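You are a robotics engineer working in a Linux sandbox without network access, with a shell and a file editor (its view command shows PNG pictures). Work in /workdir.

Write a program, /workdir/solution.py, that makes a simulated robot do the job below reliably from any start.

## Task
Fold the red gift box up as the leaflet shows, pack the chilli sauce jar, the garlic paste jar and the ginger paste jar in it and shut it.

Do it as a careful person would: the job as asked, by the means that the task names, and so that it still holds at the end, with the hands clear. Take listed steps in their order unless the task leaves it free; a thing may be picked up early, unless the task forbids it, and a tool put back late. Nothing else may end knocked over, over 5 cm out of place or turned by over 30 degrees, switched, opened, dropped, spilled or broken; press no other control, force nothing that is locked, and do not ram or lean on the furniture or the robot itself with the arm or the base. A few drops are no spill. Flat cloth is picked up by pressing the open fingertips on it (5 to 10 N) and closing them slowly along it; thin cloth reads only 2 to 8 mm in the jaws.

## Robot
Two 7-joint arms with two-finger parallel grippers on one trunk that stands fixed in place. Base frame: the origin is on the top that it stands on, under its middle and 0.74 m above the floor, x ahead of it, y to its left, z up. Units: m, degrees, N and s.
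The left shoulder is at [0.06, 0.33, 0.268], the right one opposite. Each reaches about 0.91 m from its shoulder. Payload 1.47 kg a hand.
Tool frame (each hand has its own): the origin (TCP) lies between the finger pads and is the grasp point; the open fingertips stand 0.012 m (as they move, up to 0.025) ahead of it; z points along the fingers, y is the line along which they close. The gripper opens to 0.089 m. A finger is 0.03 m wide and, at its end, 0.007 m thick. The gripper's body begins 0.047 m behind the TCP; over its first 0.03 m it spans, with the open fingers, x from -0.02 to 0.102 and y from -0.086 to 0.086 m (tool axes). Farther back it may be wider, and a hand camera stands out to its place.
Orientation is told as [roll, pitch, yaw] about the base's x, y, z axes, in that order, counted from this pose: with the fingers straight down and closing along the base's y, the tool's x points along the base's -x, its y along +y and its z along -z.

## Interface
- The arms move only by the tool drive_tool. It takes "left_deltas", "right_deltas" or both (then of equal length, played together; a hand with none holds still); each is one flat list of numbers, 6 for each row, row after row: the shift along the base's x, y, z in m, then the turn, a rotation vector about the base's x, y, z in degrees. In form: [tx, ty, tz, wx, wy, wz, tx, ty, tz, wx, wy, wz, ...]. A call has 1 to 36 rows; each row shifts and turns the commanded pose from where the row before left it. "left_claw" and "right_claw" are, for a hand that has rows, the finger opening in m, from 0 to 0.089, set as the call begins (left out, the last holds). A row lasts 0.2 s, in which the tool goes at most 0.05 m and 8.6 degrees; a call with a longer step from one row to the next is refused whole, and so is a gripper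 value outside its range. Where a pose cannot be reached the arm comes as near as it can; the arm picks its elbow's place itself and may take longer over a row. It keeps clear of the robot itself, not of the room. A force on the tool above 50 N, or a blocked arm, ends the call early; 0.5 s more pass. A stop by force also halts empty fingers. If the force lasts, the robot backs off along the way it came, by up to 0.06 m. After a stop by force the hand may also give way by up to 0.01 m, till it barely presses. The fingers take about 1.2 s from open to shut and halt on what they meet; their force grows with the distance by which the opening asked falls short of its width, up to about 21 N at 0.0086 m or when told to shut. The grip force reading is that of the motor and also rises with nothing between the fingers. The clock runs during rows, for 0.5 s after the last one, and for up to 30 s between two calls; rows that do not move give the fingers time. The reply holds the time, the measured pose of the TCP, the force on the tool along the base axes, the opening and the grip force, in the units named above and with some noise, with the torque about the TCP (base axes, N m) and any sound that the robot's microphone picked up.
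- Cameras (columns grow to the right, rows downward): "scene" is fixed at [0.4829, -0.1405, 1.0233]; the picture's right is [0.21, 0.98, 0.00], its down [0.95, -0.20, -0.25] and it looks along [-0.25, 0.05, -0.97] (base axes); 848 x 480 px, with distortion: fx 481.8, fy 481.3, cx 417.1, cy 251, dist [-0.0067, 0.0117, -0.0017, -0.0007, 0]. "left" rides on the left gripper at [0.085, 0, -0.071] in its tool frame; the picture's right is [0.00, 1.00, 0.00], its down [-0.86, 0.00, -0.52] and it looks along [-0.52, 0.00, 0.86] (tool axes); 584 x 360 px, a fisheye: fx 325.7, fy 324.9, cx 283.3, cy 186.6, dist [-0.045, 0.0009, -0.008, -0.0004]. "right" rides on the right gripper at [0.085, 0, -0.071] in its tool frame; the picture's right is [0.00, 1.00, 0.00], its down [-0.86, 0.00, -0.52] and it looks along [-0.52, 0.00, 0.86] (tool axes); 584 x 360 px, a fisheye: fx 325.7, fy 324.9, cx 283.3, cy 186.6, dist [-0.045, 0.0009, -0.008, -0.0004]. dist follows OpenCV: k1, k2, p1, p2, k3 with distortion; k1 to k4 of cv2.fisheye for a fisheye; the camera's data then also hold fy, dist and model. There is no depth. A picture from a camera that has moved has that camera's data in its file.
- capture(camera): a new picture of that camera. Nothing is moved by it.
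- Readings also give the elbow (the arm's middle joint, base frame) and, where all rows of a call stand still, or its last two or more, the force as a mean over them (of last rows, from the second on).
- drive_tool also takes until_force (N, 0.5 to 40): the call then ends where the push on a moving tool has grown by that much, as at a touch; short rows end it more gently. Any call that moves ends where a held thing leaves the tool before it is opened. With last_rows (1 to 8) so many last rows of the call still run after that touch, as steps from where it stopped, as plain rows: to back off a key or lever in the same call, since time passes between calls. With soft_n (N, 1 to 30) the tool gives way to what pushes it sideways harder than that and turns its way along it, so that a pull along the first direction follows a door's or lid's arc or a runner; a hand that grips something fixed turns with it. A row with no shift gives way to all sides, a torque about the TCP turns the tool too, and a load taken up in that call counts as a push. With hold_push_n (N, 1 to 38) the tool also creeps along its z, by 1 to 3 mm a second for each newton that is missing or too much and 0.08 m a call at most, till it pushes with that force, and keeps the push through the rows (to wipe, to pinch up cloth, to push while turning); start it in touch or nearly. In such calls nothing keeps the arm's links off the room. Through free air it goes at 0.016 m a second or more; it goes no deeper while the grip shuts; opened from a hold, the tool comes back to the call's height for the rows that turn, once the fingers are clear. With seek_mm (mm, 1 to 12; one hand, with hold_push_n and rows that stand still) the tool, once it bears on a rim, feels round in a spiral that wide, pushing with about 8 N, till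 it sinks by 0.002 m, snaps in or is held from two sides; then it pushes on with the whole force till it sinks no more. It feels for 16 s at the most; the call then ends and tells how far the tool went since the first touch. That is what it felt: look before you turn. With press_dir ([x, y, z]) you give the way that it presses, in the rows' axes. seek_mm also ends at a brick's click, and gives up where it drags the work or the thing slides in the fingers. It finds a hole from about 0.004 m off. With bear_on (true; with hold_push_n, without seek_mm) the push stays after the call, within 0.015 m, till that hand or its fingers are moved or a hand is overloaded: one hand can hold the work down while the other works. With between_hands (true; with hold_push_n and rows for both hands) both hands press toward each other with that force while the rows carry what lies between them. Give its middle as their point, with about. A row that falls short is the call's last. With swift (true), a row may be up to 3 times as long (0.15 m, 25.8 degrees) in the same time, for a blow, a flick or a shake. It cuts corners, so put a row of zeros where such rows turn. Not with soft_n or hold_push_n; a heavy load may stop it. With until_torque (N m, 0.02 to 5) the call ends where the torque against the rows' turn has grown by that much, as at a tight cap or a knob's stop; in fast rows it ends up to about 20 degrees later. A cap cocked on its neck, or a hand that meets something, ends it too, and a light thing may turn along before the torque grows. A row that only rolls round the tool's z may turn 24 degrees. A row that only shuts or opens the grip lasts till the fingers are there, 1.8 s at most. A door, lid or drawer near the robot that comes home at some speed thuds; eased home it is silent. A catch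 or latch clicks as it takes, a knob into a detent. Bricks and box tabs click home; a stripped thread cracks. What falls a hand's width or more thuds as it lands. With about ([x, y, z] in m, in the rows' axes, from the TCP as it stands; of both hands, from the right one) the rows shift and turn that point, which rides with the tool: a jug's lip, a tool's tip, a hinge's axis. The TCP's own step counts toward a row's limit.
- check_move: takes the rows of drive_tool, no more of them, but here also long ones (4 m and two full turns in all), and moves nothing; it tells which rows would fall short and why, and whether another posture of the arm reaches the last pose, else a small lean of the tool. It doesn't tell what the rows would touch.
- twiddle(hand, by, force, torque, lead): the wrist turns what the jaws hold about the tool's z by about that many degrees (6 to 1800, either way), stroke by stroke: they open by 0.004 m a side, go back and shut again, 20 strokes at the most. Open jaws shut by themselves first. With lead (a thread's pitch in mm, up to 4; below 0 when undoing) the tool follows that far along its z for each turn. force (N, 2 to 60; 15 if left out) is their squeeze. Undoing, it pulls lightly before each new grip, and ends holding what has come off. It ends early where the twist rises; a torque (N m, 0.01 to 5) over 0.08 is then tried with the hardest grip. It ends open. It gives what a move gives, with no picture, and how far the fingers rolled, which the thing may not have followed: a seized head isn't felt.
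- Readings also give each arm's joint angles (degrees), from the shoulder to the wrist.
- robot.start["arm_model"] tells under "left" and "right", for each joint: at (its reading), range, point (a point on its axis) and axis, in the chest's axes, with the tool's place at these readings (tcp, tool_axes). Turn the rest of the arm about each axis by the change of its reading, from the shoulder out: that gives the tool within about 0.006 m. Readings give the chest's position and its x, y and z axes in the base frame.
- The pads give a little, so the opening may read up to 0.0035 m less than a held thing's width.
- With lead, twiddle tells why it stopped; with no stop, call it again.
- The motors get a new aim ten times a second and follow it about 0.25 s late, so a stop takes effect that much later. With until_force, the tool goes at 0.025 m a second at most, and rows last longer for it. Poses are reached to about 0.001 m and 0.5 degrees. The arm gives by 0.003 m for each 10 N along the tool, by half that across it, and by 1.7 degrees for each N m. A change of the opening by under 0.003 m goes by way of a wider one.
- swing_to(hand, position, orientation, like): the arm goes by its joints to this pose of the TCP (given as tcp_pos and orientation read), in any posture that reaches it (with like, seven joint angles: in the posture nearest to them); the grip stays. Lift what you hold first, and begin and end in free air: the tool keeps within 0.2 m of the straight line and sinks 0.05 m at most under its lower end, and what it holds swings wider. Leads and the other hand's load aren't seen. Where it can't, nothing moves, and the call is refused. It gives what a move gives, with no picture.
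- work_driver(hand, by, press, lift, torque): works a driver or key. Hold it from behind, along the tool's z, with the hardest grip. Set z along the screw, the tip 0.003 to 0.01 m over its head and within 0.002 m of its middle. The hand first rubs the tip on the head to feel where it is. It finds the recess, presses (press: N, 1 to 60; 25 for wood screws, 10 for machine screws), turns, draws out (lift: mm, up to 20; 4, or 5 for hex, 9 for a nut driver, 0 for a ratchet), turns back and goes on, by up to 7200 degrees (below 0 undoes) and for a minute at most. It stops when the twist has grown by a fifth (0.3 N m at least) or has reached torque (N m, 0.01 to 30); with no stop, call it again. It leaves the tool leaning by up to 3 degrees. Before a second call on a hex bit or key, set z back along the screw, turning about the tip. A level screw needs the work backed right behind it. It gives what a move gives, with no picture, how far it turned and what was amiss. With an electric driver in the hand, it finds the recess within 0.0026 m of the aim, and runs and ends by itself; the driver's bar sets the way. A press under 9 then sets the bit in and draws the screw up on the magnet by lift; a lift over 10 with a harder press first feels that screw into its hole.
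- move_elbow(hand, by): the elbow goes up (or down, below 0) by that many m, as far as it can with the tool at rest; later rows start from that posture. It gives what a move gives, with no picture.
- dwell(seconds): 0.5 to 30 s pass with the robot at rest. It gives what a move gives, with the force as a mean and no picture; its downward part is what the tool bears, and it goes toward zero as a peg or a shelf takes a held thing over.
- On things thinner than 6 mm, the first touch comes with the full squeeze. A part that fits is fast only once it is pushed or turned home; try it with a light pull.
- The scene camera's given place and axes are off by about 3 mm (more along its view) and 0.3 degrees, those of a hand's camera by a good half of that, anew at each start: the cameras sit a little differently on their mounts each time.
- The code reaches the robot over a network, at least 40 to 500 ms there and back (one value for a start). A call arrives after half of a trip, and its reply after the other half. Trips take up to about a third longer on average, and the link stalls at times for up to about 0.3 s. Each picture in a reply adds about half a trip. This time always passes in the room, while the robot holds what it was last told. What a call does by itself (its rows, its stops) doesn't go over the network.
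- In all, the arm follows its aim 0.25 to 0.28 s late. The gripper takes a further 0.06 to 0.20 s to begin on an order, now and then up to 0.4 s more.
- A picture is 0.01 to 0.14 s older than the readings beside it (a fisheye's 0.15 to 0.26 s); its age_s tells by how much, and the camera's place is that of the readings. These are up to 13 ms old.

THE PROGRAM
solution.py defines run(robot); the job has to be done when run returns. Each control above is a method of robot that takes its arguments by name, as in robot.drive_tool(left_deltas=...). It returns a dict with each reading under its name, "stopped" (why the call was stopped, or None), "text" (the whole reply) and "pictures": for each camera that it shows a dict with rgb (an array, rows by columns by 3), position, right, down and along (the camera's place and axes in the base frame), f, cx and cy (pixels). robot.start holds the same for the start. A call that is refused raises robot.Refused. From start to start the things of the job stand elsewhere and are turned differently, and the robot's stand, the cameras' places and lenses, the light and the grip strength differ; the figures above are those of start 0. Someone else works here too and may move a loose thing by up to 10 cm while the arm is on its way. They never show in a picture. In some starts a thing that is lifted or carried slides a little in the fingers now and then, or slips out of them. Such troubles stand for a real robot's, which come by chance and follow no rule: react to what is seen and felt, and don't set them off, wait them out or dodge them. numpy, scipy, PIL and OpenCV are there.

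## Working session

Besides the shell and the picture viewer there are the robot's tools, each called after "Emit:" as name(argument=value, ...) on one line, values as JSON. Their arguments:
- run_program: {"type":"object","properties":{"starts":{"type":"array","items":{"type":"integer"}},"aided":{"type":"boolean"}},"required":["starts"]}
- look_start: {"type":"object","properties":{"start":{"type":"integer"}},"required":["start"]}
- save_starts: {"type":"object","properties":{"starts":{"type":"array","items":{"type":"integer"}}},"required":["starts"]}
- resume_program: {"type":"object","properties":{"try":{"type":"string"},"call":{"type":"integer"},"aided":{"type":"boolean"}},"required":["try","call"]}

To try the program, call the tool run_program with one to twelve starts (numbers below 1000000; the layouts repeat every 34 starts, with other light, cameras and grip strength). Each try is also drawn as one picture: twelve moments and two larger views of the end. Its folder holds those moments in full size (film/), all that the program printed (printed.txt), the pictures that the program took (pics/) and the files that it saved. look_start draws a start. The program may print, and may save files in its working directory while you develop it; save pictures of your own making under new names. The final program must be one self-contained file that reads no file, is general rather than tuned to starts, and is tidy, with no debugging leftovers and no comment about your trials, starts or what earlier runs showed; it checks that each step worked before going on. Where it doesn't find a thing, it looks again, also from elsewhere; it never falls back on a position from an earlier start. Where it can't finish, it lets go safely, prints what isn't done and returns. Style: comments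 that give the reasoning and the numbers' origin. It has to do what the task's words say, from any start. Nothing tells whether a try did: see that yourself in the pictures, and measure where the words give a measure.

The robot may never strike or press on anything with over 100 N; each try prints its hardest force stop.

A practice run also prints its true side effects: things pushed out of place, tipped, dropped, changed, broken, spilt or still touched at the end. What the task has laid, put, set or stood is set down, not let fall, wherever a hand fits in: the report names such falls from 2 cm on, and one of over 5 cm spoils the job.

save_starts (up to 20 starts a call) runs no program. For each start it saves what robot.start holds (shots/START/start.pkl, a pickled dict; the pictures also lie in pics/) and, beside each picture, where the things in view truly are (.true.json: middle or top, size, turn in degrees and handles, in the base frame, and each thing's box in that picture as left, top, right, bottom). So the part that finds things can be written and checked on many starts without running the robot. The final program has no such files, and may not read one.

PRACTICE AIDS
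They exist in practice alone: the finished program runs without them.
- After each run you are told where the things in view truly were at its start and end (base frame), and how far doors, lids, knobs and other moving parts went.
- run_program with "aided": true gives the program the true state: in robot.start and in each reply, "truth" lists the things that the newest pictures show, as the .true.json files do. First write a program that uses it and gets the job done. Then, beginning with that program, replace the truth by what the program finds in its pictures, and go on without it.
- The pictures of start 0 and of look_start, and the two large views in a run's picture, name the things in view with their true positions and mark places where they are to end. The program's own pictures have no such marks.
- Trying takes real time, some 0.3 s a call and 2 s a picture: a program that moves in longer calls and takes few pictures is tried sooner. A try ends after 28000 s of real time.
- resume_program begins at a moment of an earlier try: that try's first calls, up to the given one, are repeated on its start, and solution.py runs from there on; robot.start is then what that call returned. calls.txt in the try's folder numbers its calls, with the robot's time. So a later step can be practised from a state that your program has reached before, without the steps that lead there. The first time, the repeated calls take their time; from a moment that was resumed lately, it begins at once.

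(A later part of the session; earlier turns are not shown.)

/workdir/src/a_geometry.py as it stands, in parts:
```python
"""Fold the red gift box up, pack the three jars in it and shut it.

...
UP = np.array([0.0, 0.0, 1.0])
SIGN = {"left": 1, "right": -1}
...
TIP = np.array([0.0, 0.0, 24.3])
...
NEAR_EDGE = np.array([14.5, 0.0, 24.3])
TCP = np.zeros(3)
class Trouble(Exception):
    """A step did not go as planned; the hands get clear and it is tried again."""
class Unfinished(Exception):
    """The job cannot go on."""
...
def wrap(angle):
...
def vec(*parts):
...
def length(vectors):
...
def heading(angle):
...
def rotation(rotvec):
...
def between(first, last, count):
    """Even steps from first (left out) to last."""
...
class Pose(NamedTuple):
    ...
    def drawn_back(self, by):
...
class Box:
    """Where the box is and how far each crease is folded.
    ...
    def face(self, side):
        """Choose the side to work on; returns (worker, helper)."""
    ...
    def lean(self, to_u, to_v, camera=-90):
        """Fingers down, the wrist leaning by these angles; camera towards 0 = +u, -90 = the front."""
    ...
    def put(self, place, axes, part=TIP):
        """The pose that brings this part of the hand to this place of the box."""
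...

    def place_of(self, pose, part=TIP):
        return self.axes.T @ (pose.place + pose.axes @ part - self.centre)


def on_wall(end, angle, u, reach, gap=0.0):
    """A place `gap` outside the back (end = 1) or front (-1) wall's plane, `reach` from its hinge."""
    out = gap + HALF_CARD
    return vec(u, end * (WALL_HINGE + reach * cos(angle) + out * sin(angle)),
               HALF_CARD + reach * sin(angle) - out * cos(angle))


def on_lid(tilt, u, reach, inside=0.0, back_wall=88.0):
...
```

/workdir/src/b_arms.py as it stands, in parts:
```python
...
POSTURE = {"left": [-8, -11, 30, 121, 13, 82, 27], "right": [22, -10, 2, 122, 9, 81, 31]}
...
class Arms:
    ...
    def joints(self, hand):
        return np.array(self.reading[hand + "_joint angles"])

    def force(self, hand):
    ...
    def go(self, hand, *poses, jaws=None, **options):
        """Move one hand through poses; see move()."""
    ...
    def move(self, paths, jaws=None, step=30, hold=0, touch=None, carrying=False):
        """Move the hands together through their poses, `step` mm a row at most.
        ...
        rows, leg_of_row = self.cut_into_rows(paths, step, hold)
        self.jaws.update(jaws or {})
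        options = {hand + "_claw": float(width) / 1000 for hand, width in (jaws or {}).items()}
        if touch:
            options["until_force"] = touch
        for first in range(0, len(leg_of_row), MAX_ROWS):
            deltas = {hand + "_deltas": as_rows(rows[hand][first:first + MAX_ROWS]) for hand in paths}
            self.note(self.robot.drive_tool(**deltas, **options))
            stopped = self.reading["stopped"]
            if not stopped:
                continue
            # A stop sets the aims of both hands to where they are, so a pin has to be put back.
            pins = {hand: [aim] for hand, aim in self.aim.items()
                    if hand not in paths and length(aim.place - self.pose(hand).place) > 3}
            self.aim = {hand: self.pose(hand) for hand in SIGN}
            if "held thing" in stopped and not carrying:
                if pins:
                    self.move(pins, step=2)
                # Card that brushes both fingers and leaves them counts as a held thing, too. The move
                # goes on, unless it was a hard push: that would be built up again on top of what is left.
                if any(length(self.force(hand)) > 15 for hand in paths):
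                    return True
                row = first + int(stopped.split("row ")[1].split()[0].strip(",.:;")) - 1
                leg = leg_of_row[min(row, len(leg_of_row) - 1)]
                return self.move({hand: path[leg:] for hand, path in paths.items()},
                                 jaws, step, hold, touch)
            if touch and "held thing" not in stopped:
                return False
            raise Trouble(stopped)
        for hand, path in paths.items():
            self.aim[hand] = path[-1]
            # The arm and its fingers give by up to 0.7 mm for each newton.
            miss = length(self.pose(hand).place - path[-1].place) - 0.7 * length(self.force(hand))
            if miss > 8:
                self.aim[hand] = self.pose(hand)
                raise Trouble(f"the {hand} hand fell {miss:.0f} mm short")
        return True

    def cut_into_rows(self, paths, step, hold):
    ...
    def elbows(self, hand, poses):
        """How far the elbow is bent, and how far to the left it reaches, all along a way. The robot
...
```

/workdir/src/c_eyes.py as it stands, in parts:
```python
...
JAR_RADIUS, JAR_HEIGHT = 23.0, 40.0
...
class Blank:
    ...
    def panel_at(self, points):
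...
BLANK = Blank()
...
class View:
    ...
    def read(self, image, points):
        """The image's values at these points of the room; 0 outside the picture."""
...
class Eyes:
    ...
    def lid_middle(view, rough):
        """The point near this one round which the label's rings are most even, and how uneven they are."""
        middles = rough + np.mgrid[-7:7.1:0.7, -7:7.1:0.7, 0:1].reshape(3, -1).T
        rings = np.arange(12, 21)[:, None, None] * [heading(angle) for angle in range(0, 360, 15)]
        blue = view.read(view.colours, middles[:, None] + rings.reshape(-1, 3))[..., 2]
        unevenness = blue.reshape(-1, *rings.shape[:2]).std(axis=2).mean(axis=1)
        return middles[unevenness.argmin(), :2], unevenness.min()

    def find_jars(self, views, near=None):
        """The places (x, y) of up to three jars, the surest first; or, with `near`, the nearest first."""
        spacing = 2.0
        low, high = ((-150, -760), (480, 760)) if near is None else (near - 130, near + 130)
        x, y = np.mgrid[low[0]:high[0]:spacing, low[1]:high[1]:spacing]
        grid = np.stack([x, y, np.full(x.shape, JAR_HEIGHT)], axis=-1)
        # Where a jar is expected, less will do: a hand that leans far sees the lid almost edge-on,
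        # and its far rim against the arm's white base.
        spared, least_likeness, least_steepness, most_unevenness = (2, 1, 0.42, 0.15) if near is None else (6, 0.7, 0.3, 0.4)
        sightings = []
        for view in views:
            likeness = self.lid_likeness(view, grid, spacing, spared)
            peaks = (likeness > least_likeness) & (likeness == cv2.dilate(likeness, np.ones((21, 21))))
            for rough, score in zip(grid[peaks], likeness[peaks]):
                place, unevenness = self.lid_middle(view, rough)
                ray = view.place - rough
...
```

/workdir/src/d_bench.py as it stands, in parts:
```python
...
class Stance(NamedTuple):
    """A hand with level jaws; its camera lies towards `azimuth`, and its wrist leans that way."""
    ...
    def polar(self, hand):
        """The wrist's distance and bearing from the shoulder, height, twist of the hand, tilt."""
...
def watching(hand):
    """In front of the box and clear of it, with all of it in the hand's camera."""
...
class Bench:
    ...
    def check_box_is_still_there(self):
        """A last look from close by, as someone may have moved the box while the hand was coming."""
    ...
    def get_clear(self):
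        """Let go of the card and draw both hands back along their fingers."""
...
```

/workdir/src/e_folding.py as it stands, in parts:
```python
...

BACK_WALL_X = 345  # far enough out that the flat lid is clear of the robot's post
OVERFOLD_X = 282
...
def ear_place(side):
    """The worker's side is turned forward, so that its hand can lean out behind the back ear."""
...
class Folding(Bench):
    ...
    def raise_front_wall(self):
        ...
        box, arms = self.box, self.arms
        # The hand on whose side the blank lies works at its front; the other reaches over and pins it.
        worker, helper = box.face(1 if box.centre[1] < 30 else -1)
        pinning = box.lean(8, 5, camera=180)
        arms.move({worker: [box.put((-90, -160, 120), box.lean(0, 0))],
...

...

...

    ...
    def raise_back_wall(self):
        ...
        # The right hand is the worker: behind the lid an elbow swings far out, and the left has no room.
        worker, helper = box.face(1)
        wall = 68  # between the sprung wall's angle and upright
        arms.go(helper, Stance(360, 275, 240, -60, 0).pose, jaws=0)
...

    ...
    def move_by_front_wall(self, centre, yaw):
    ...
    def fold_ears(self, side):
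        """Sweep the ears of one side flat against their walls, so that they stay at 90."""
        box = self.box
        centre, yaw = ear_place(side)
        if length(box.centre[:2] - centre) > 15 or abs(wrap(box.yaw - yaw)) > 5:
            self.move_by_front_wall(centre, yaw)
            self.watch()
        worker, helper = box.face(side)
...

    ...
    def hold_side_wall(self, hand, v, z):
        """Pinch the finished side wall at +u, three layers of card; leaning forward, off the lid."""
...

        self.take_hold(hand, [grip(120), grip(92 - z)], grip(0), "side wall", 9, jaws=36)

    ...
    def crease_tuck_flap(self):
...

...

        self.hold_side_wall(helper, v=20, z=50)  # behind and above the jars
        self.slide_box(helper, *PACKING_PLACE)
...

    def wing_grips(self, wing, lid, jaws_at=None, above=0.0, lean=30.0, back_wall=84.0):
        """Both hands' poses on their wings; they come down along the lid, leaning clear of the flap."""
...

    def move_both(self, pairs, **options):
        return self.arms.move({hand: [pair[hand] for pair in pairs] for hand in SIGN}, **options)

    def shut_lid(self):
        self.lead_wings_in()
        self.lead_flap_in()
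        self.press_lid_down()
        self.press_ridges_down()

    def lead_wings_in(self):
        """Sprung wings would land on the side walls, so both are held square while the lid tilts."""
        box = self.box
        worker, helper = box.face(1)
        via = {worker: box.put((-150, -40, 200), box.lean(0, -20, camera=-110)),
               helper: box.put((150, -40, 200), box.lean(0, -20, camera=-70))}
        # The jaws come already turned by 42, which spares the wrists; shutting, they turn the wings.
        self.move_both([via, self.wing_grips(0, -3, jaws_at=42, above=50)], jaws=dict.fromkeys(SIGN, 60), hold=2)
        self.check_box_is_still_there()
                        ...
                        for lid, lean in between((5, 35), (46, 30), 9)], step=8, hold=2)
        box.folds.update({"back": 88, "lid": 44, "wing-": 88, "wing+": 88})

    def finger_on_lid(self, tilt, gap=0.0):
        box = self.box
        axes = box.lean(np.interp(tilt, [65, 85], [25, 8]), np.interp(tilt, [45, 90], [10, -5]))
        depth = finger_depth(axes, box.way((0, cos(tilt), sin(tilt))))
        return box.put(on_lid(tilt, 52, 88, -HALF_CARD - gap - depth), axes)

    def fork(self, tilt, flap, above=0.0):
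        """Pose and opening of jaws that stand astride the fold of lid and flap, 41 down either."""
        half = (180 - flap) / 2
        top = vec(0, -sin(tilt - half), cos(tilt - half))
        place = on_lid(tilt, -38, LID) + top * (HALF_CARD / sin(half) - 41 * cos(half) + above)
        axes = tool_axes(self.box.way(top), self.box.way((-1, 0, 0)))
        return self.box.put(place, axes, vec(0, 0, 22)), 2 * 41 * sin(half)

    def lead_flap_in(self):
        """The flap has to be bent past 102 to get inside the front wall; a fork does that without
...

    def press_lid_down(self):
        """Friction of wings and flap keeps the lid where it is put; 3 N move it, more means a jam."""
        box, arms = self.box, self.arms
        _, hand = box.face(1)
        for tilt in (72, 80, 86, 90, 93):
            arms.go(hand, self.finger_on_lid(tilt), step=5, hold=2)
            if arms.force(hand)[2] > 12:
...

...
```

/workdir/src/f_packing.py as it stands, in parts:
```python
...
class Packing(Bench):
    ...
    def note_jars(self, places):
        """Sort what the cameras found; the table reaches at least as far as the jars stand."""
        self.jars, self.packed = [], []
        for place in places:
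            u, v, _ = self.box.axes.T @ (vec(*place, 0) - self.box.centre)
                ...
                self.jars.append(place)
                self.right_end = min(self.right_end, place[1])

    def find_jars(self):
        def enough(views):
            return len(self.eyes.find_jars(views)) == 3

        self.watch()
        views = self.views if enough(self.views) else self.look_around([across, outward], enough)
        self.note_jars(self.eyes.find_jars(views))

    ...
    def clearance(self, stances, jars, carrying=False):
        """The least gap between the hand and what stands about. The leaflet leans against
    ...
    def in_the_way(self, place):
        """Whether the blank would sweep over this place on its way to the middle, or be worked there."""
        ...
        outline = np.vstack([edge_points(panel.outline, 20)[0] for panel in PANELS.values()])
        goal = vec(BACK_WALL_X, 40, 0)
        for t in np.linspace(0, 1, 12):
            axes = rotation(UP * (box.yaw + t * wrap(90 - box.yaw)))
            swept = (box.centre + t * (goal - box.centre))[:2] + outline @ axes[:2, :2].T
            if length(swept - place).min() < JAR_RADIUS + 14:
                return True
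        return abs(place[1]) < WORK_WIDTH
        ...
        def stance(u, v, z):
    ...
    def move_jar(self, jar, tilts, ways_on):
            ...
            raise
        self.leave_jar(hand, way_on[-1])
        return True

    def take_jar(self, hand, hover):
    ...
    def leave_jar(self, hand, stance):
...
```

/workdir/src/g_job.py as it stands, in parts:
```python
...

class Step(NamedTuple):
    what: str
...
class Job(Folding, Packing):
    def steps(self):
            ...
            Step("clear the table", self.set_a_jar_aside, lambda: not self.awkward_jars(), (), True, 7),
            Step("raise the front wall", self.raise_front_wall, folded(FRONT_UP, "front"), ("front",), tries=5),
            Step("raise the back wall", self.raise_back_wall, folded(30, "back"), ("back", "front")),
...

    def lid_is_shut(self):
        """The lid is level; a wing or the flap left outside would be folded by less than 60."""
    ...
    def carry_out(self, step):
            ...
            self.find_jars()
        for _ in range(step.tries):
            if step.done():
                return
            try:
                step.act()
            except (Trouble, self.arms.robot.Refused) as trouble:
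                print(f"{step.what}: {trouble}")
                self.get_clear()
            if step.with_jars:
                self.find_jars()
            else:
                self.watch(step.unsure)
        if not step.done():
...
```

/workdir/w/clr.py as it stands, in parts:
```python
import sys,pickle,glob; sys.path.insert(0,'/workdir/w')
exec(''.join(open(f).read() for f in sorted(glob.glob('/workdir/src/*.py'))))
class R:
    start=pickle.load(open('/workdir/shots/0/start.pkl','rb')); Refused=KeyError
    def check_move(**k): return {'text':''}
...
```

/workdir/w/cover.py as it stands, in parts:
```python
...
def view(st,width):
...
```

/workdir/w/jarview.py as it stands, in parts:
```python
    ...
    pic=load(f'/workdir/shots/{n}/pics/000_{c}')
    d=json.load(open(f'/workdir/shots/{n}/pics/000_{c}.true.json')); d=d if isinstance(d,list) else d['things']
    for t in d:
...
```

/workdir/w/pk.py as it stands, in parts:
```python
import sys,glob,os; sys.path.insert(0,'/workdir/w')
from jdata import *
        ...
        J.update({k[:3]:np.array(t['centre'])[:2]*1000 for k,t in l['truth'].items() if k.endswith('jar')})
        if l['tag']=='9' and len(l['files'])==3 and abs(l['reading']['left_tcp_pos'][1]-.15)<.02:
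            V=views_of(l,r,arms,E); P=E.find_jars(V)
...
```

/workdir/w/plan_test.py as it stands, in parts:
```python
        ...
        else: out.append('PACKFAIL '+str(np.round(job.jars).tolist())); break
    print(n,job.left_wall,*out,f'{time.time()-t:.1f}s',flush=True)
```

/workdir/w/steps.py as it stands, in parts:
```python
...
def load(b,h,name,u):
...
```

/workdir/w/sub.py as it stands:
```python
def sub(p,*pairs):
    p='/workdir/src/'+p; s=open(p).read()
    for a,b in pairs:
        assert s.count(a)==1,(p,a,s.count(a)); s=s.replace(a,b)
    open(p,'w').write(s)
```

```bash
cd /workdir
python3 - <<'EOF'
import sys; sys.path.insert(0,'/workdir/w')
from sub import sub
sub('b_arms.py',
('''            stopped = self.reading["stopped"]
            if not stopped:
                continue
''','''            stopped = self.reading["stopped"]
            if not stopped and "hand out of reach" in self.reading["text"]:
                self.aim.update({hand: self.pose(hand) for hand in paths})
                miss = max(length(self.aim[hand].place - path[-1].place) for hand, path in paths.items())
                if miss > 8:
                    raise Trouble(f"a hand fell {miss:.0f} mm short")
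                return True
            if not stopped:
                continue
'''),
('''        for hand, path in paths.items():
            self.aim[hand] = path[-1]
            # The arm and its fingers give by up to 0.7 mm for each newton.
            miss = length(self.pose(hand).place - path[-1].place) - 0.7 * length(self.force(hand))
            if miss > 8:
                self.aim[hand] = self.pose(hand)
                raise Trouble(f"the {hand} hand fell {miss:.0f} mm short")
        return True
''','''        self.aim.update({hand: path[-1] for hand, path in paths.items()})
        return True

    def move_both(self, pairs, **options):
        """Like move(), with a pose for either hand at each stage."""
        return self.move({hand: [pair[hand] for pair in pairs] for hand in SIGN}, **options)
'''))
sub('c_eyes.py',
('''        """The point near this one round which the label's rings are most even, and how uneven they are."""''',
 '''        """The point near this one round which the label's rings are most even, and how uneven they are
        beyond what their own contrast makes of a slanting view."""'''),
('''        unevenness = blue.reshape(-1, *rings.shape[:2]).std(axis=2).mean(axis=1)
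        return middles[unevenness.argmin(), :2], unevenness.min()''',
'''        blue = blue.reshape(-1, *rings.shape[:2])
        unevenness = blue.std(axis=2).mean(axis=1)
        best = unevenness.argmin()
        return middles[best, :2], unevenness[best] - blue[best].mean(axis=1).std() / 2'''),
('(2, 1, 0.42, 0.15) if near is None else (6, 0.7, 0.3, 0.4)','(2, 1, 0.42, 0.08) if near is None else (6, 0.7, 0.3, 0.3)'))
s=open('/workdir/src/e_folding.py').read()
s=s.replace('''    def move_both(self, pairs, **options):
        return self.arms.move({hand: [pair[hand] for pair in pairs] for hand in SIGN}, **options)

''','').replace('self.move_both(','arms.move_both(')
open('/workdir/src/e_folding.py','w').write(s)
sub('e_folding.py',
('''        # The hand on whose side the blank lies works at its front; the other reaches over and pins it.
        worker, helper = box.face(1 if box.centre[1] < 30 else -1)
''','''        worker, helper = box.face(1)
'''),
('''BACK_WALL_X = 345 ''','''LIFTING_PLACE = (268, 0), 90
BACK_WALL_X = 345 '''),
('''"side wall", 9, jaws=36)''','''"side wall", 9, jaws=32)'''),
('''self.hold_side_wall(helper, v=20, z=50)''','''self.hold_side_wall(helper, v=25, z=54)'''),
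('''    def shut_lid(self):
        self.lead_wings_in()
        self.lead_flap_in()
''','''    def shut_lid(self):
        """Goes on from where the lid is: from a tilt of 35 on, the wings are inside."""
        folds = self.box.folds
        tilt = folds["back"] + folds["lid"] - 88
        if tilt < 35:
            self.lead_wings_in(tilt, (folds["wing-"] + folds["wing+"]) / 2)
            tilt = 45
        if tilt < 60:
            self.lead_flap_in(tilt)
        elif folds["flap"] < 75:
            raise Unfinished("the tuck flap is outside the box")
'''),
('''    def lead_wings_in(self):
        """Sprung wings would land on the side walls, so both are held square while the lid tilts."""
        box = self.box
''','''    def lead_wings_in(self, tilt, wing):
        """Sprung wings would land on the side walls, so both are held square while the lid tilts."""
        box, arms = self.box, self.arms
'''),
('''        arms.move_both([via, self.wing_grips(0, -3, jaws_at=42, above=50)], jaws=dict.fromkeys(SIGN, 60), hold=2)
        self.check_box_is_still_there()
        arms.move_both([self.wing_grips(0, -3, jaws_at=42)], step=15)
        arms.move_both([self.wing_grips(38, -3, jaws_at=42)], jaws=dict.fromkeys(SIGN, 0), step=3, hold=3)
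        if not all(1 < self.arms.width(hand) < 7 for hand in SIGN):
            raise Trouble("a wing is not in the jaws")
        arms.move_both([self.wing_grips(wing, lid, lean=lean, back_wall=wall) for wing, lid, lean, wall
                        in np.linspace((42, -3, 30, 84), (92, 5, 35, 87), 5)], step=12)
''','''        tilt, turned = max(tilt, -3), max(wing, 42)
        arms.move_both([via, self.wing_grips(wing, tilt, turned, above=50)], jaws=dict.fromkeys(SIGN, 60), hold=2)
        self.check_box_is_still_there()
        arms.move_both([self.wing_grips(wing, tilt, turned)], step=15)
        arms.move_both([self.wing_grips(turned - 4, tilt, turned)], jaws=dict.fromkeys(SIGN, 0), step=3, hold=3)
        if not all(1 < arms.width(hand) < 7 for hand in SIGN):
            raise Trouble("a wing is not in the jaws")
        arms.move_both([self.wing_grips(wing, lid, lean=lean, back_wall=wall) for wing, lid, lean, wall
                        in np.linspace((turned, min(tilt, 5), 30, 84), (92, 5, 35, 87), 5)], step=12)
'''),
('''        box.folds.update({"back": 88, "lid": 44, "wing-": 88, "wing+": 88})
''','''        box.folds.update({"back": 88, "lid": 44, "wing-": 88, "wing+": 88})
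        # A finger keeps the lid from springing up before the second hand lets go.
        arms.go(helper, jaws=16, hold=3)
        arms.go(helper, arms.aim[helper].drawn_back(70), box.put((150, -70, 190), box.lean(10, -30)), step=20)
        self.put_finger_on_lid(45)
        arms.go(worker, jaws=16, hold=3)
        arms.go(worker, arms.aim[worker].drawn_back(70), step=15)

    def put_finger_on_lid(self, tilt):
        _, hand = self.box.face(1)
        on_lid = self.finger_on_lid(tilt)
        if length(self.arms.aim[hand].place - on_lid.place) > 25:
            self.arms.go(hand, self.box.put((100, 10, 200), on_lid.axes), self.finger_on_lid(tilt, 25), jaws=0)
        self.arms.go(hand, on_lid, step=8)
'''))
s=open('/workdir/src/e_folding.py').read()
a=s.index('    def lead_flap_in(self):'); b=s.index('    def press_lid_down')
s=s[:a]+'''    def lead_flap_in(self, tilt):
        """The flap has to be bent past 102 to get inside the front wall; a fork does that without
        pushing the box away."""
        box, arms = self.box, self.arms
        worker, helper = box.face(1)
        self.put_finger_on_lid(tilt)
        arms.go(worker, box.put((-130, -80, 200), box.lean(0, -25, camera=-120)), self.fork(tilt, 60, 55)[0], jaws=76)
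        for least, flap in ((0, 60), (46, 78), (47, 92), (49, 103), (51, 113), (52, 121)):
            pose, width = self.fork(max(tilt, least), flap)
            arms.go(worker, pose, jaws=width, step=8, hold=2)
        for tilt in between(max(tilt, 52), 65, 4):
            arms.move_both([{worker: self.fork(tilt, flap)[0], helper: self.finger_on_lid(tilt)}], step=5, hold=2)
            if sum(arms.force(hand)[2] for hand in SIGN) > 16:
                raise Trouble("the tuck flap has landed on the front wall")
        arms.go(worker, jaws=62, hold=3)
        arms.go(worker, self.fork(65, flap, 60)[0], box.put((-170, -30, 220), box.lean(0, -10, camera=-140)))
        box.folds.update({"back": 90, "lid": 64, "flap": 102})

'''+s[b:]
s=s.replace('''        _, hand = box.face(1)
        for tilt in (72, 80, 86, 90, 93):''','''        _, hand = box.face(1)
        self.put_finger_on_lid(min(box.folds["back"] + box.folds["lid"] - 89, 85))
        for tilt in (72, 80, 86, 90, 93):''')
open('/workdir/src/e_folding.py','w').write(s)

sub('f_packing.py',
('''        self.jars, self.packed = [], []
        for place in places:''','''        put_in, self.jars, self.packed = self.packed, [], []
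        for place in places:'''),
('''                self.right_end = min(self.right_end, place[1])

    def find_jars(self):
        def enough(views):
            return len(self.eyes.find_jars(views)) == 3
''','''                self.right_end = min(self.right_end, place[1])
        # A jar that was put in and is not seen now may well be hidden; its slot is not free.
        unseen = [jar for jar in put_in if all(length(jar - other) > 30 for other in self.packed)]
        self.packed += unseen[:3 - len(places)]

    def find_jars(self, thoroughly=False):
        def enough(views):
            return not thoroughly and len(self.eyes.find_jars(views)) == 3
'''),
('''        goal = vec(BACK_WALL_X, 40, 0)
        for t in np.linspace(0, 1, 12):
            axes = rotation(UP * (box.yaw + t * wrap(90 - box.yaw)))
            swept = (box.centre + t * (goal - box.centre))[:2] + outline @ axes[:2, :2].T
            if length(swept - place).min() < JAR_RADIUS + 14:
''','''        for stage in box.stages_to(*LIFTING_PLACE, 10) + Box(*LIFTING_PLACE).stages_to((BACK_WALL_X, 40), 90, 4):
            if length(stage.centre[:2] + outline @ stage.axes[:2, :2].T - place).min() < JAR_RADIUS + 14:
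'''),
('''        box = self.box
        if self.latched:
            return False
        outline''','''        box = self.box
        if self.latched:
            return False
        outline'''),
('''        self.leave_jar(hand, way_on[-1])
        return True
''','''        u, v, _ = self.box.place_of(arms.pose(hand), TCP)
        if ways_on == self.ways_into_the_box:
            self.packed.append(vec(u, v))
        self.leave_jar(hand, way_on[-1])
        return True
'''))
sub('a_geometry.py',
('''    def place_of(self, pose, part=TIP):
        return self.axes.T @ (pose.place + pose.axes @ part - self.centre)
''','''    def place_of(self, pose, part=TIP):
        return self.axes.T @ (pose.place + pose.axes @ part - self.centre)

    def is_at(self, centre, yaw):
        return length(self.centre[:2] - centre) < 20 and abs(wrap(self.yaw - yaw)) < 6

    def stages_to(self, centre, yaw, count):
        """The box at even stages of a slide from here to there, both ends included."""
        return [Box(self.centre[:2] + t * (centre - self.centre[:2]), self.yaw + t * wrap(yaw - self.yaw), self.folds)
                for t in np.linspace(0, 1, count)]
'''))
sub('e_folding.py',
('''        centre, yaw = ear_place(side)
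        if length(box.centre[:2] - centre) > 15 or abs(wrap(box.yaw - yaw)) > 5:
            self.move_by_front_wall(centre, yaw)
''','''        if not box.is_at(*ear_place(side)):
            self.move_by_front_wall(*ear_place(side))
'''))
sub('g_job.py',
('''            Step("raise the front wall",''','''            Step("lay the blank straight", self.slide_blank, lambda: self.box.is_at(*LIFTING_PLACE)),
            Step("raise the front wall",'''),
('''    def lid_is_shut(self):''','''    def slide_blank(self):
        """Two fingertips slide the flat blank to the middle; it clings to them twice as well as to the table."""
        box, arms = self.box, self.arms
        if abs(wrap(box.yaw - LIFTING_PLACE[1])) > 75:
            raise Unfinished("there is no room to turn the blank round")
        stages = box.stages_to(*LIFTING_PLACE, 9)
        spots = self.sliding_spots(stages[::4])

        def fingers(stage, z):
            return {hand: stage.put((*spots[hand], z[hand]), SLIDING.pose.axes, NEAR_EDGE) for hand in SIGN}

        arms.move_both([fingers(stages[0], dict.fromkeys(SIGN, z)) for z in (130, 12)], jaws=dict.fromkeys(SIGN, 0), hold=2)
        self.check_box_is_still_there()
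        z = dict.fromkeys(SIGN, 3.0)
        for _ in range(6):
            z = {hand: z[hand] - 1.3 * (arms.force(hand)[2] < 7) for hand in SIGN}
            arms.move_both([fingers(stages[0], z)], step=3, hold=2)
            if min(arms.force(hand)[2] for hand in SIGN) >= 7:
                break
        arms.move_both([fingers(stage, z) for stage in stages[1:]], step=10, hold=2)
        self.box = stages[-1]
        arms.move_both([fingers(self.box, dict.fromkeys(SIGN, z)) for z in (8, 130)], step=20)

    def sliding_spots(self, stages):
        """A spot (u, v) of the blank for either hand, such that all along the way the hands are
        at ease, well apart and over the table."""
        spots = BLANK.faces[np.min([BLANK.panel_at(BLANK.faces + 18 * heading(angle)[:2])
                                    for angle in range(0, 360, 45)], axis=0) >= 0]
        places = np.array([stage.centre[:2] + spots @ stage.axes[:2, :2].T for stage in stages])
        costs = {}
        for hand in SIGN:
            costs[hand] = (length(places - (240, 140 * SIGN[hand])) ** 2).sum(axis=0)
            for k in range(len(spots)):
                stances = [SLIDING._replace(x=x, y=y) for x, y in places[:, k]]
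                if (places[-1, k, 0] > 285 or min(stance.polar(hand)[0] for stance in stances) < 235
                        or self.clearance(stances, self.jars) < 8):
                    costs[hand][k] = np.inf
        apart = (places[:, :, None, 1] - places[:, None, :, 1]).min(axis=0) > 210
        total = np.where(apart, costs["left"][:, None] + costs["right"], np.inf)
        if np.isinf(total.min()):
            raise Unfinished("the blank is out of reach")
        return dict(zip(SIGN, spots[list(np.unravel_index(total.argmin(), total.shape))]))

    def lid_is_shut(self):'''),
('''class Step(NamedTuple):''','''SLIDING = Stance(0, 0, 30, 0, 20)  # leaning forward keeps the wrists away from the shoulders


class Step(NamedTuple):'''),
('''            try:
                step.act()
            except (Trouble, self.arms.robot.Refused) as trouble:
                print(f"{step.what}: {trouble}")
                self.get_clear()
            if step.with_jars:
                self.find_jars()''','''            try:
                step.act()
            except (Trouble, self.arms.robot.Refused) as trouble:
                print(f"{step.what}: {trouble}")
                self.get_clear()
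                troubles += 1
            if step.with_jars:
                self.find_jars(thoroughly=troubles > 1)'''),
('''        for _ in range(step.tries):
            if step.done():''','''        troubles = 0
        for _ in range(step.tries):
            if step.done():'''))
EOF
sed -i "s/l\['tag'\]=='9'/l['tag'] in ('9','10')/" w/pk.py
cat > w/slide_test.py <<'EOF'
import sys,pickle,glob,json,time; sys.path.insert(0,'/workdir/w')
exec(''.join(open(f).read() for f in sorted(glob.glob('/workdir/src/*.py'))))
class R:
    start=pickle.load(open('/workdir/shots/0/start.pkl','rb')); Refused=KeyError
    def check_move(**k): return {'text':''}
for n in range(34):
    if n==1: continue
    T={}
    for c in ('left','right','scene'):
        d=json.load(open(f'/workdir/shots/{n}/pics/000_{c}.true.json')); d=d if isinstance(d,list) else d['things']; T.update({t['name']:t for t in d})
    b=T['red gift box']; job=Job(R); job.box=Box(np.array(b['centre'])*1000,b['yaw'])
    job.jars=[np.array(t['centre'][:2])*1000 for k,t in T.items() if k.endswith('jar')]
    job.jars=[j for j in job.jars if not job.in_the_way(j)]; job.jars+=[p for p in (vec(268,345),vec(268,-345),vec(200,345),vec(255,415)) if not job.in_the_way(p)]
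    st=job.box.stages_to(*LIFTING_PLACE,9); t=time.time()
    try: s=job.sliding_spots(st[::4])
    except Unfinished as e: print(n,e); continue
    out=''
    for h in SIGN:
        job.arms.reading=dict(R.start); job.arms.reading[h+'_joint angles']=POSTURE[h]
        P=[st[0].put((*s[h],130),SLIDING.pose.axes,NEAR_EDGE)]+[x.put((*s[h],2),SLIDING.pose.axes,NEAR_EDGE) for x in st]
        e=np.array(list(job.arms.elbows(h,[watching(h).pose]+P)))
        out+=f" {h[0]} {s[h].astype(int)} {P[1].place[:2].astype(int)}>{P[-1].place[:2].astype(int)} j4 {e[:,0].max():.0f}"+(f" ey {e[:,1].max():.0f}" if h=='left' else '')
    print(n,out,f'{time.time()-t:.1f}s')
EOF
python3 w/slide_test.py
```

```text
0  l [168  30] [221 109]>[232 168] j4 161 ey 445 r [-105   10] [ 232 -163]>[ 252 -105] j4 162 0.3s
2  l [210  30] [274  26]>[232 210] j4 165 ey 445 r [-42  10] [ 219 -220]>[252 -42] j4 169 0.2s
3  l [189  30] [249 104]>[232 189] j4 163 ey 445 r [-105  -10] [ 201 -188]>[ 272 -105] j4 169 0.3s
4  l [147  10] [225 122]>[252 147] j4 158 ey 445 r [-126   30] [ 248 -150]>[ 232 -126] j4 158 0.2s
5  l [ 84 -10] [215 189]>[272  84] j4 166 ey 452 r [-189   10] [199 -84]>[ 252 -189] j4 160 0.2s
6  l [210 -10] [223  69]>[272 210] j4 158 ey 446 r [-63  30] [ 269 -202]>[232 -62] j4 159 0.2s
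7  l [84 30] [211 174]>[232  84] j4 165 ey 453 r [-189   30] [295 -85]>[ 232 -189] j4 164 0.2s
8  l [ 84 -10] [192 185]>[272  84] j4 169 ey 460 r [-189   30] [224 -88]>[ 232 -189] j4 164 0.2s
9  l [147  30] [237  99]>[232 147] j4 159 ey 445 r [-105  -10] [ 110 -121]>[ 272 -105] j4 172 0.2s
10  l [189 -10] [173  82]>[272 189] j4 160 ey 449 r [-84  30] [ 266 -177]>[232 -84] j4 157 0.2s
11  l [168  30] [232 117]>[232 168] j4 161 ey 445 r [-105   10] [ 209 -155]>[ 252 -105] j4 164 0.3s
12  l [147  30] [261  99]>[232 147] j4 159 ey 445 r [-105  -10] [ 169 -138]>[ 272 -105] j4 168 0.3s
13  l [189 -10] [160 100]>[272 189] j4 162 ey 458 r [-105  -10] [ 206 -190]>[ 272 -105] j4 169 0.2s
14  l [84 10] [207 201]>[252  84] j4 169 ey 454 r [-189   30] [220 -72]>[ 232 -189] j4 164 0.2s
15  l [ 42 -10] [172 197]>[272  42] j4 174 ey 468 r [-210   30] [234 -50]>[ 232 -210] j4 166 0.2s
16  l [189  30] [273  73]>[232 189] j4 163 ey 445 r [-84  10] [ 198 -189]>[252 -84] j4 170 0.2s
17  l [168 -10] [165  75]>[272 168] j4 160 ey 449 r [-84  50] [ 281 -156]>[212 -83] j4 155 0.2s
18  l [84 10] [219 200]>[252  84] j4 167 ey 450 r [-189   30] [223 -72]>[ 232 -189] j4 164 0.2s
19  l [105 -10] [184 186]>[272 105] j4 171 ey 463 r [-189   10] [ 195 -108]>[ 252 -189] j4 161 0.2s
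20  l [126 -10] [113  97]>[272 126] j4 166 ey 480 r [-147   10] [ 210 -158]>[ 252 -147] j4 164 0.2s
21  l [42 10] [216 223]>[252  42] j4 169 ey 449 r [-210   30] [284 -20]>[ 232 -210] j4 166 0.2s
22  l [126  50] [254 155]>[212 126] j4 159 ey 445 r [-147   10] [ 237 -119]>[ 252 -147] j4 156 0.3s
23  l [210  30] [248  53]>[232 210] j4 165 ey 445 r [-21 -10] [ 156 -162]>[272 -21] j4 173 0.2s
24  l [210 -10] [121 -19]>[272 210] j4 160 ey 445 r [-42  10] [ 249 -237]>[252 -42] j4 165 0.2s
25  l [147  10] [237 112]>[252 147] j4 156 ey 445 r [-126   30] [ 231 -161]>[ 232 -126] j4 162 0.3s
26  l [105 -10] [203 192]>[272 105] j4 168 ey 456 r [-189  -10] [162 -98]>[ 272 -189] j4 163 0.2s
27  l [147 -10] [159  77]>[272 147] j4 159 ey 452 r [-105   30] [ 246 -162]>[ 232 -105] j4 159 0.2s
28  l [210  30] [251  75]>[232 210] j4 165 ey 445 r [-63  30] [ 213 -195]>[232 -62] j4 168 0.2s
29  l [210 -10] [176  43]>[272 210] j4 159 ey 445 r [-63  30] [ 269 -216]>[232 -62] j4 160 0.2s
30  l [189 -10] [193  83]>[272 189] j4 158 ey 445 r [-84  10] [ 230 -187]>[252 -84] j4 164 0.2s
31  l [84 10] [209 199]>[252  84] j4 168 ey 453 r [-189  -10] [200 -74]>[ 272 -189] j4 157 0.2s
32  l [189  10] [219 100]>[252 189] j4 160 ey 445 r [-84 -10] [ 168 -168]>[272 -84] j4 172 0.2s
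33  l [147  10] [213 149]>[252 147] j4 162 ey 451 r [-147   30] [ 254 -142]>[ 232 -147] j4 159 0.3s
```

```bash
cd /workdir; ls; wc -l src/*.py; cat build.py
```

```text
__pycache__
build.py
last.sh
mk.sh
pics
res.py
runs
shots
solution.py
src
start0
tr.sh
w
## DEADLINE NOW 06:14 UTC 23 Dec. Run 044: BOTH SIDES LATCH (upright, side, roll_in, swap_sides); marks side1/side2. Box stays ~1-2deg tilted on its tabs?
LID PLAN: jars first (row u=-50,0,50 v=-10, jaws along v, vertical hand; awkward jars parked+regrasped at very start). Then holder pinches side (lean fwd), other hand overfolds wing to 130 (cam should draw wings in), swap, wing 2, grip flap from top + rotate to ~110; fork (open jaws on lid back + flap) rotates lid to 65; other hand presses shut.
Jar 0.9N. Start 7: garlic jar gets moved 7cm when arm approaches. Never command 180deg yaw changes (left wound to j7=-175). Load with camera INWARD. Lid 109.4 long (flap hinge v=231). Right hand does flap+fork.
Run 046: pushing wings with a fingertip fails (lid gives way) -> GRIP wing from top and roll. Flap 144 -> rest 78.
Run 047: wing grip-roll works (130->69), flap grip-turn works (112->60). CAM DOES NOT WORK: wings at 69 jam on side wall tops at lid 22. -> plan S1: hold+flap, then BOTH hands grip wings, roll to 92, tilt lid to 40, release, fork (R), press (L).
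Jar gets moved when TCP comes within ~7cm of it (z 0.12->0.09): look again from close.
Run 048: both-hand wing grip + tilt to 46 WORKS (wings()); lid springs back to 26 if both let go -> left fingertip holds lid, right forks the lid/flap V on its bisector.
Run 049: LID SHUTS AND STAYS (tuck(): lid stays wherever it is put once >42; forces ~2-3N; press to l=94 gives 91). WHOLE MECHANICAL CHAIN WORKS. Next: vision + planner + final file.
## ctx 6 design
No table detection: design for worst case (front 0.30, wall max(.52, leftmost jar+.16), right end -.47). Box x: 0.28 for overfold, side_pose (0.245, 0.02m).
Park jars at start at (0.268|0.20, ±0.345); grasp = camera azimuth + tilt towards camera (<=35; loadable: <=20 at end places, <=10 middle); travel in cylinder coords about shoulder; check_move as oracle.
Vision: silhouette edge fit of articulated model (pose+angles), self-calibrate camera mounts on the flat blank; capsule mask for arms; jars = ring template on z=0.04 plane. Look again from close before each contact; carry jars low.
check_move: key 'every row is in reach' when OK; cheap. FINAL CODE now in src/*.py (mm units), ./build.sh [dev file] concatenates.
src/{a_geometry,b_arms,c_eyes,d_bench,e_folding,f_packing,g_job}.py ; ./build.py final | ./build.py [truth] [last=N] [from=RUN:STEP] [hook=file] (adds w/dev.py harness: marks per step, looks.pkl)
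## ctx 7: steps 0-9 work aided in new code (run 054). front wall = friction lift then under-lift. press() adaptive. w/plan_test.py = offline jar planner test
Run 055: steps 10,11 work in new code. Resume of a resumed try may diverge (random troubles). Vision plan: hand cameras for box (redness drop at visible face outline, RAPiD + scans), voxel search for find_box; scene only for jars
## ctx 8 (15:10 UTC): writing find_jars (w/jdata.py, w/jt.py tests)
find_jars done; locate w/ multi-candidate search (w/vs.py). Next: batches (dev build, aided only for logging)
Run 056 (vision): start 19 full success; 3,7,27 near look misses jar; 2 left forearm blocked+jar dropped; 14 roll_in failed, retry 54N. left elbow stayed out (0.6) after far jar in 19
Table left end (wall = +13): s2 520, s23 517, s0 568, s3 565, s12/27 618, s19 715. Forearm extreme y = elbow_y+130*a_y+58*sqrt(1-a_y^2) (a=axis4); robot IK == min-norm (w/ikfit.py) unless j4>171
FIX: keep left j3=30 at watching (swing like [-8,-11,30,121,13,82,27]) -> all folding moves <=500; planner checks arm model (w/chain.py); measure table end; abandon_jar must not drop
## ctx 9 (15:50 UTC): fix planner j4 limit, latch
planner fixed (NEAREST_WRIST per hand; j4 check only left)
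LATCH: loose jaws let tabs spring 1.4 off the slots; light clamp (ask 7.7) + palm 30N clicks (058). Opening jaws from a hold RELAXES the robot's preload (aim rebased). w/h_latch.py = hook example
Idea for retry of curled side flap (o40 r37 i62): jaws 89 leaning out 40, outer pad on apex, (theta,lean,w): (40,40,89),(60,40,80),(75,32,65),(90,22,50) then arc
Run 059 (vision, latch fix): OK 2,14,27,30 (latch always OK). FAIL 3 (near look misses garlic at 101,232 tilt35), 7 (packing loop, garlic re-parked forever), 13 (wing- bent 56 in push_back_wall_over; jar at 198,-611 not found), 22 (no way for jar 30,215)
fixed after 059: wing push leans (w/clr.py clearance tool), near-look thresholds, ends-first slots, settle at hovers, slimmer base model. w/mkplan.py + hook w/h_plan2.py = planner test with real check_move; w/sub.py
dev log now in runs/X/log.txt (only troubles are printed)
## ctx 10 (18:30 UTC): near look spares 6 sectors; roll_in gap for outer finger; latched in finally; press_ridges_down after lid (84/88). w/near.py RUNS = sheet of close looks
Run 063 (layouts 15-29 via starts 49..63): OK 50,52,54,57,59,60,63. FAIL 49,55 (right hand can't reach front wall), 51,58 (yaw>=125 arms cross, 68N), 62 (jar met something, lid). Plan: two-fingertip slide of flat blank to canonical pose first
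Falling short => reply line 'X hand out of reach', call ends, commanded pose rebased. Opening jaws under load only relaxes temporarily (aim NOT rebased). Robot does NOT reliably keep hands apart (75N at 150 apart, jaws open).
  243 src/a_geometry.py
  194 src/b_arms.py
  396 src/c_eyes.py
  125 src/d_bench.py
  560 src/e_folding.py
  275 src/f_packing.py
  138 src/g_job.py
 1931 total
#!/usr/bin/env python3
# build.py final | build.py [truth] [last=N] [from=RUN:STEP] [hook=file]
import sys,glob,json,os,py_compile
src=''.join(open(f).read() for f in sorted(glob.glob('/workdir/src/*.py'))); a=dict((x.split('=')+[1])[:2] for x in sys.argv[1:])
if 'final' not in a:
    R=None
    if 'from' in a:
        r,k=a['from'].split(':'); d=sorted(glob.glob(f'/workdir/runs/{r}*'))[0]
        R=[m for m in map(json.loads,open(d+'/marks.txt')) if m[0]==k][-1]
        c=min((c for c in (l.split() for l in open(d+'/calls.txt')) if c[3]=='dwell'),key=lambda c:abs(float(c[1])-R[1])); print('try',d[9:],'call',c[0])
    src+=open('/workdir/w/dev.py').read()+(open(a['hook']).read() if 'hook' in a else '')+f"\nUSE_TRUTH={'truth' in a}; LAST={a.get('last',99)}; RESUME={R!r}\n"
open('/workdir/solution.py','w').write(src); py_compile.compile('/workdir/solution.py',doraise=True)
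```

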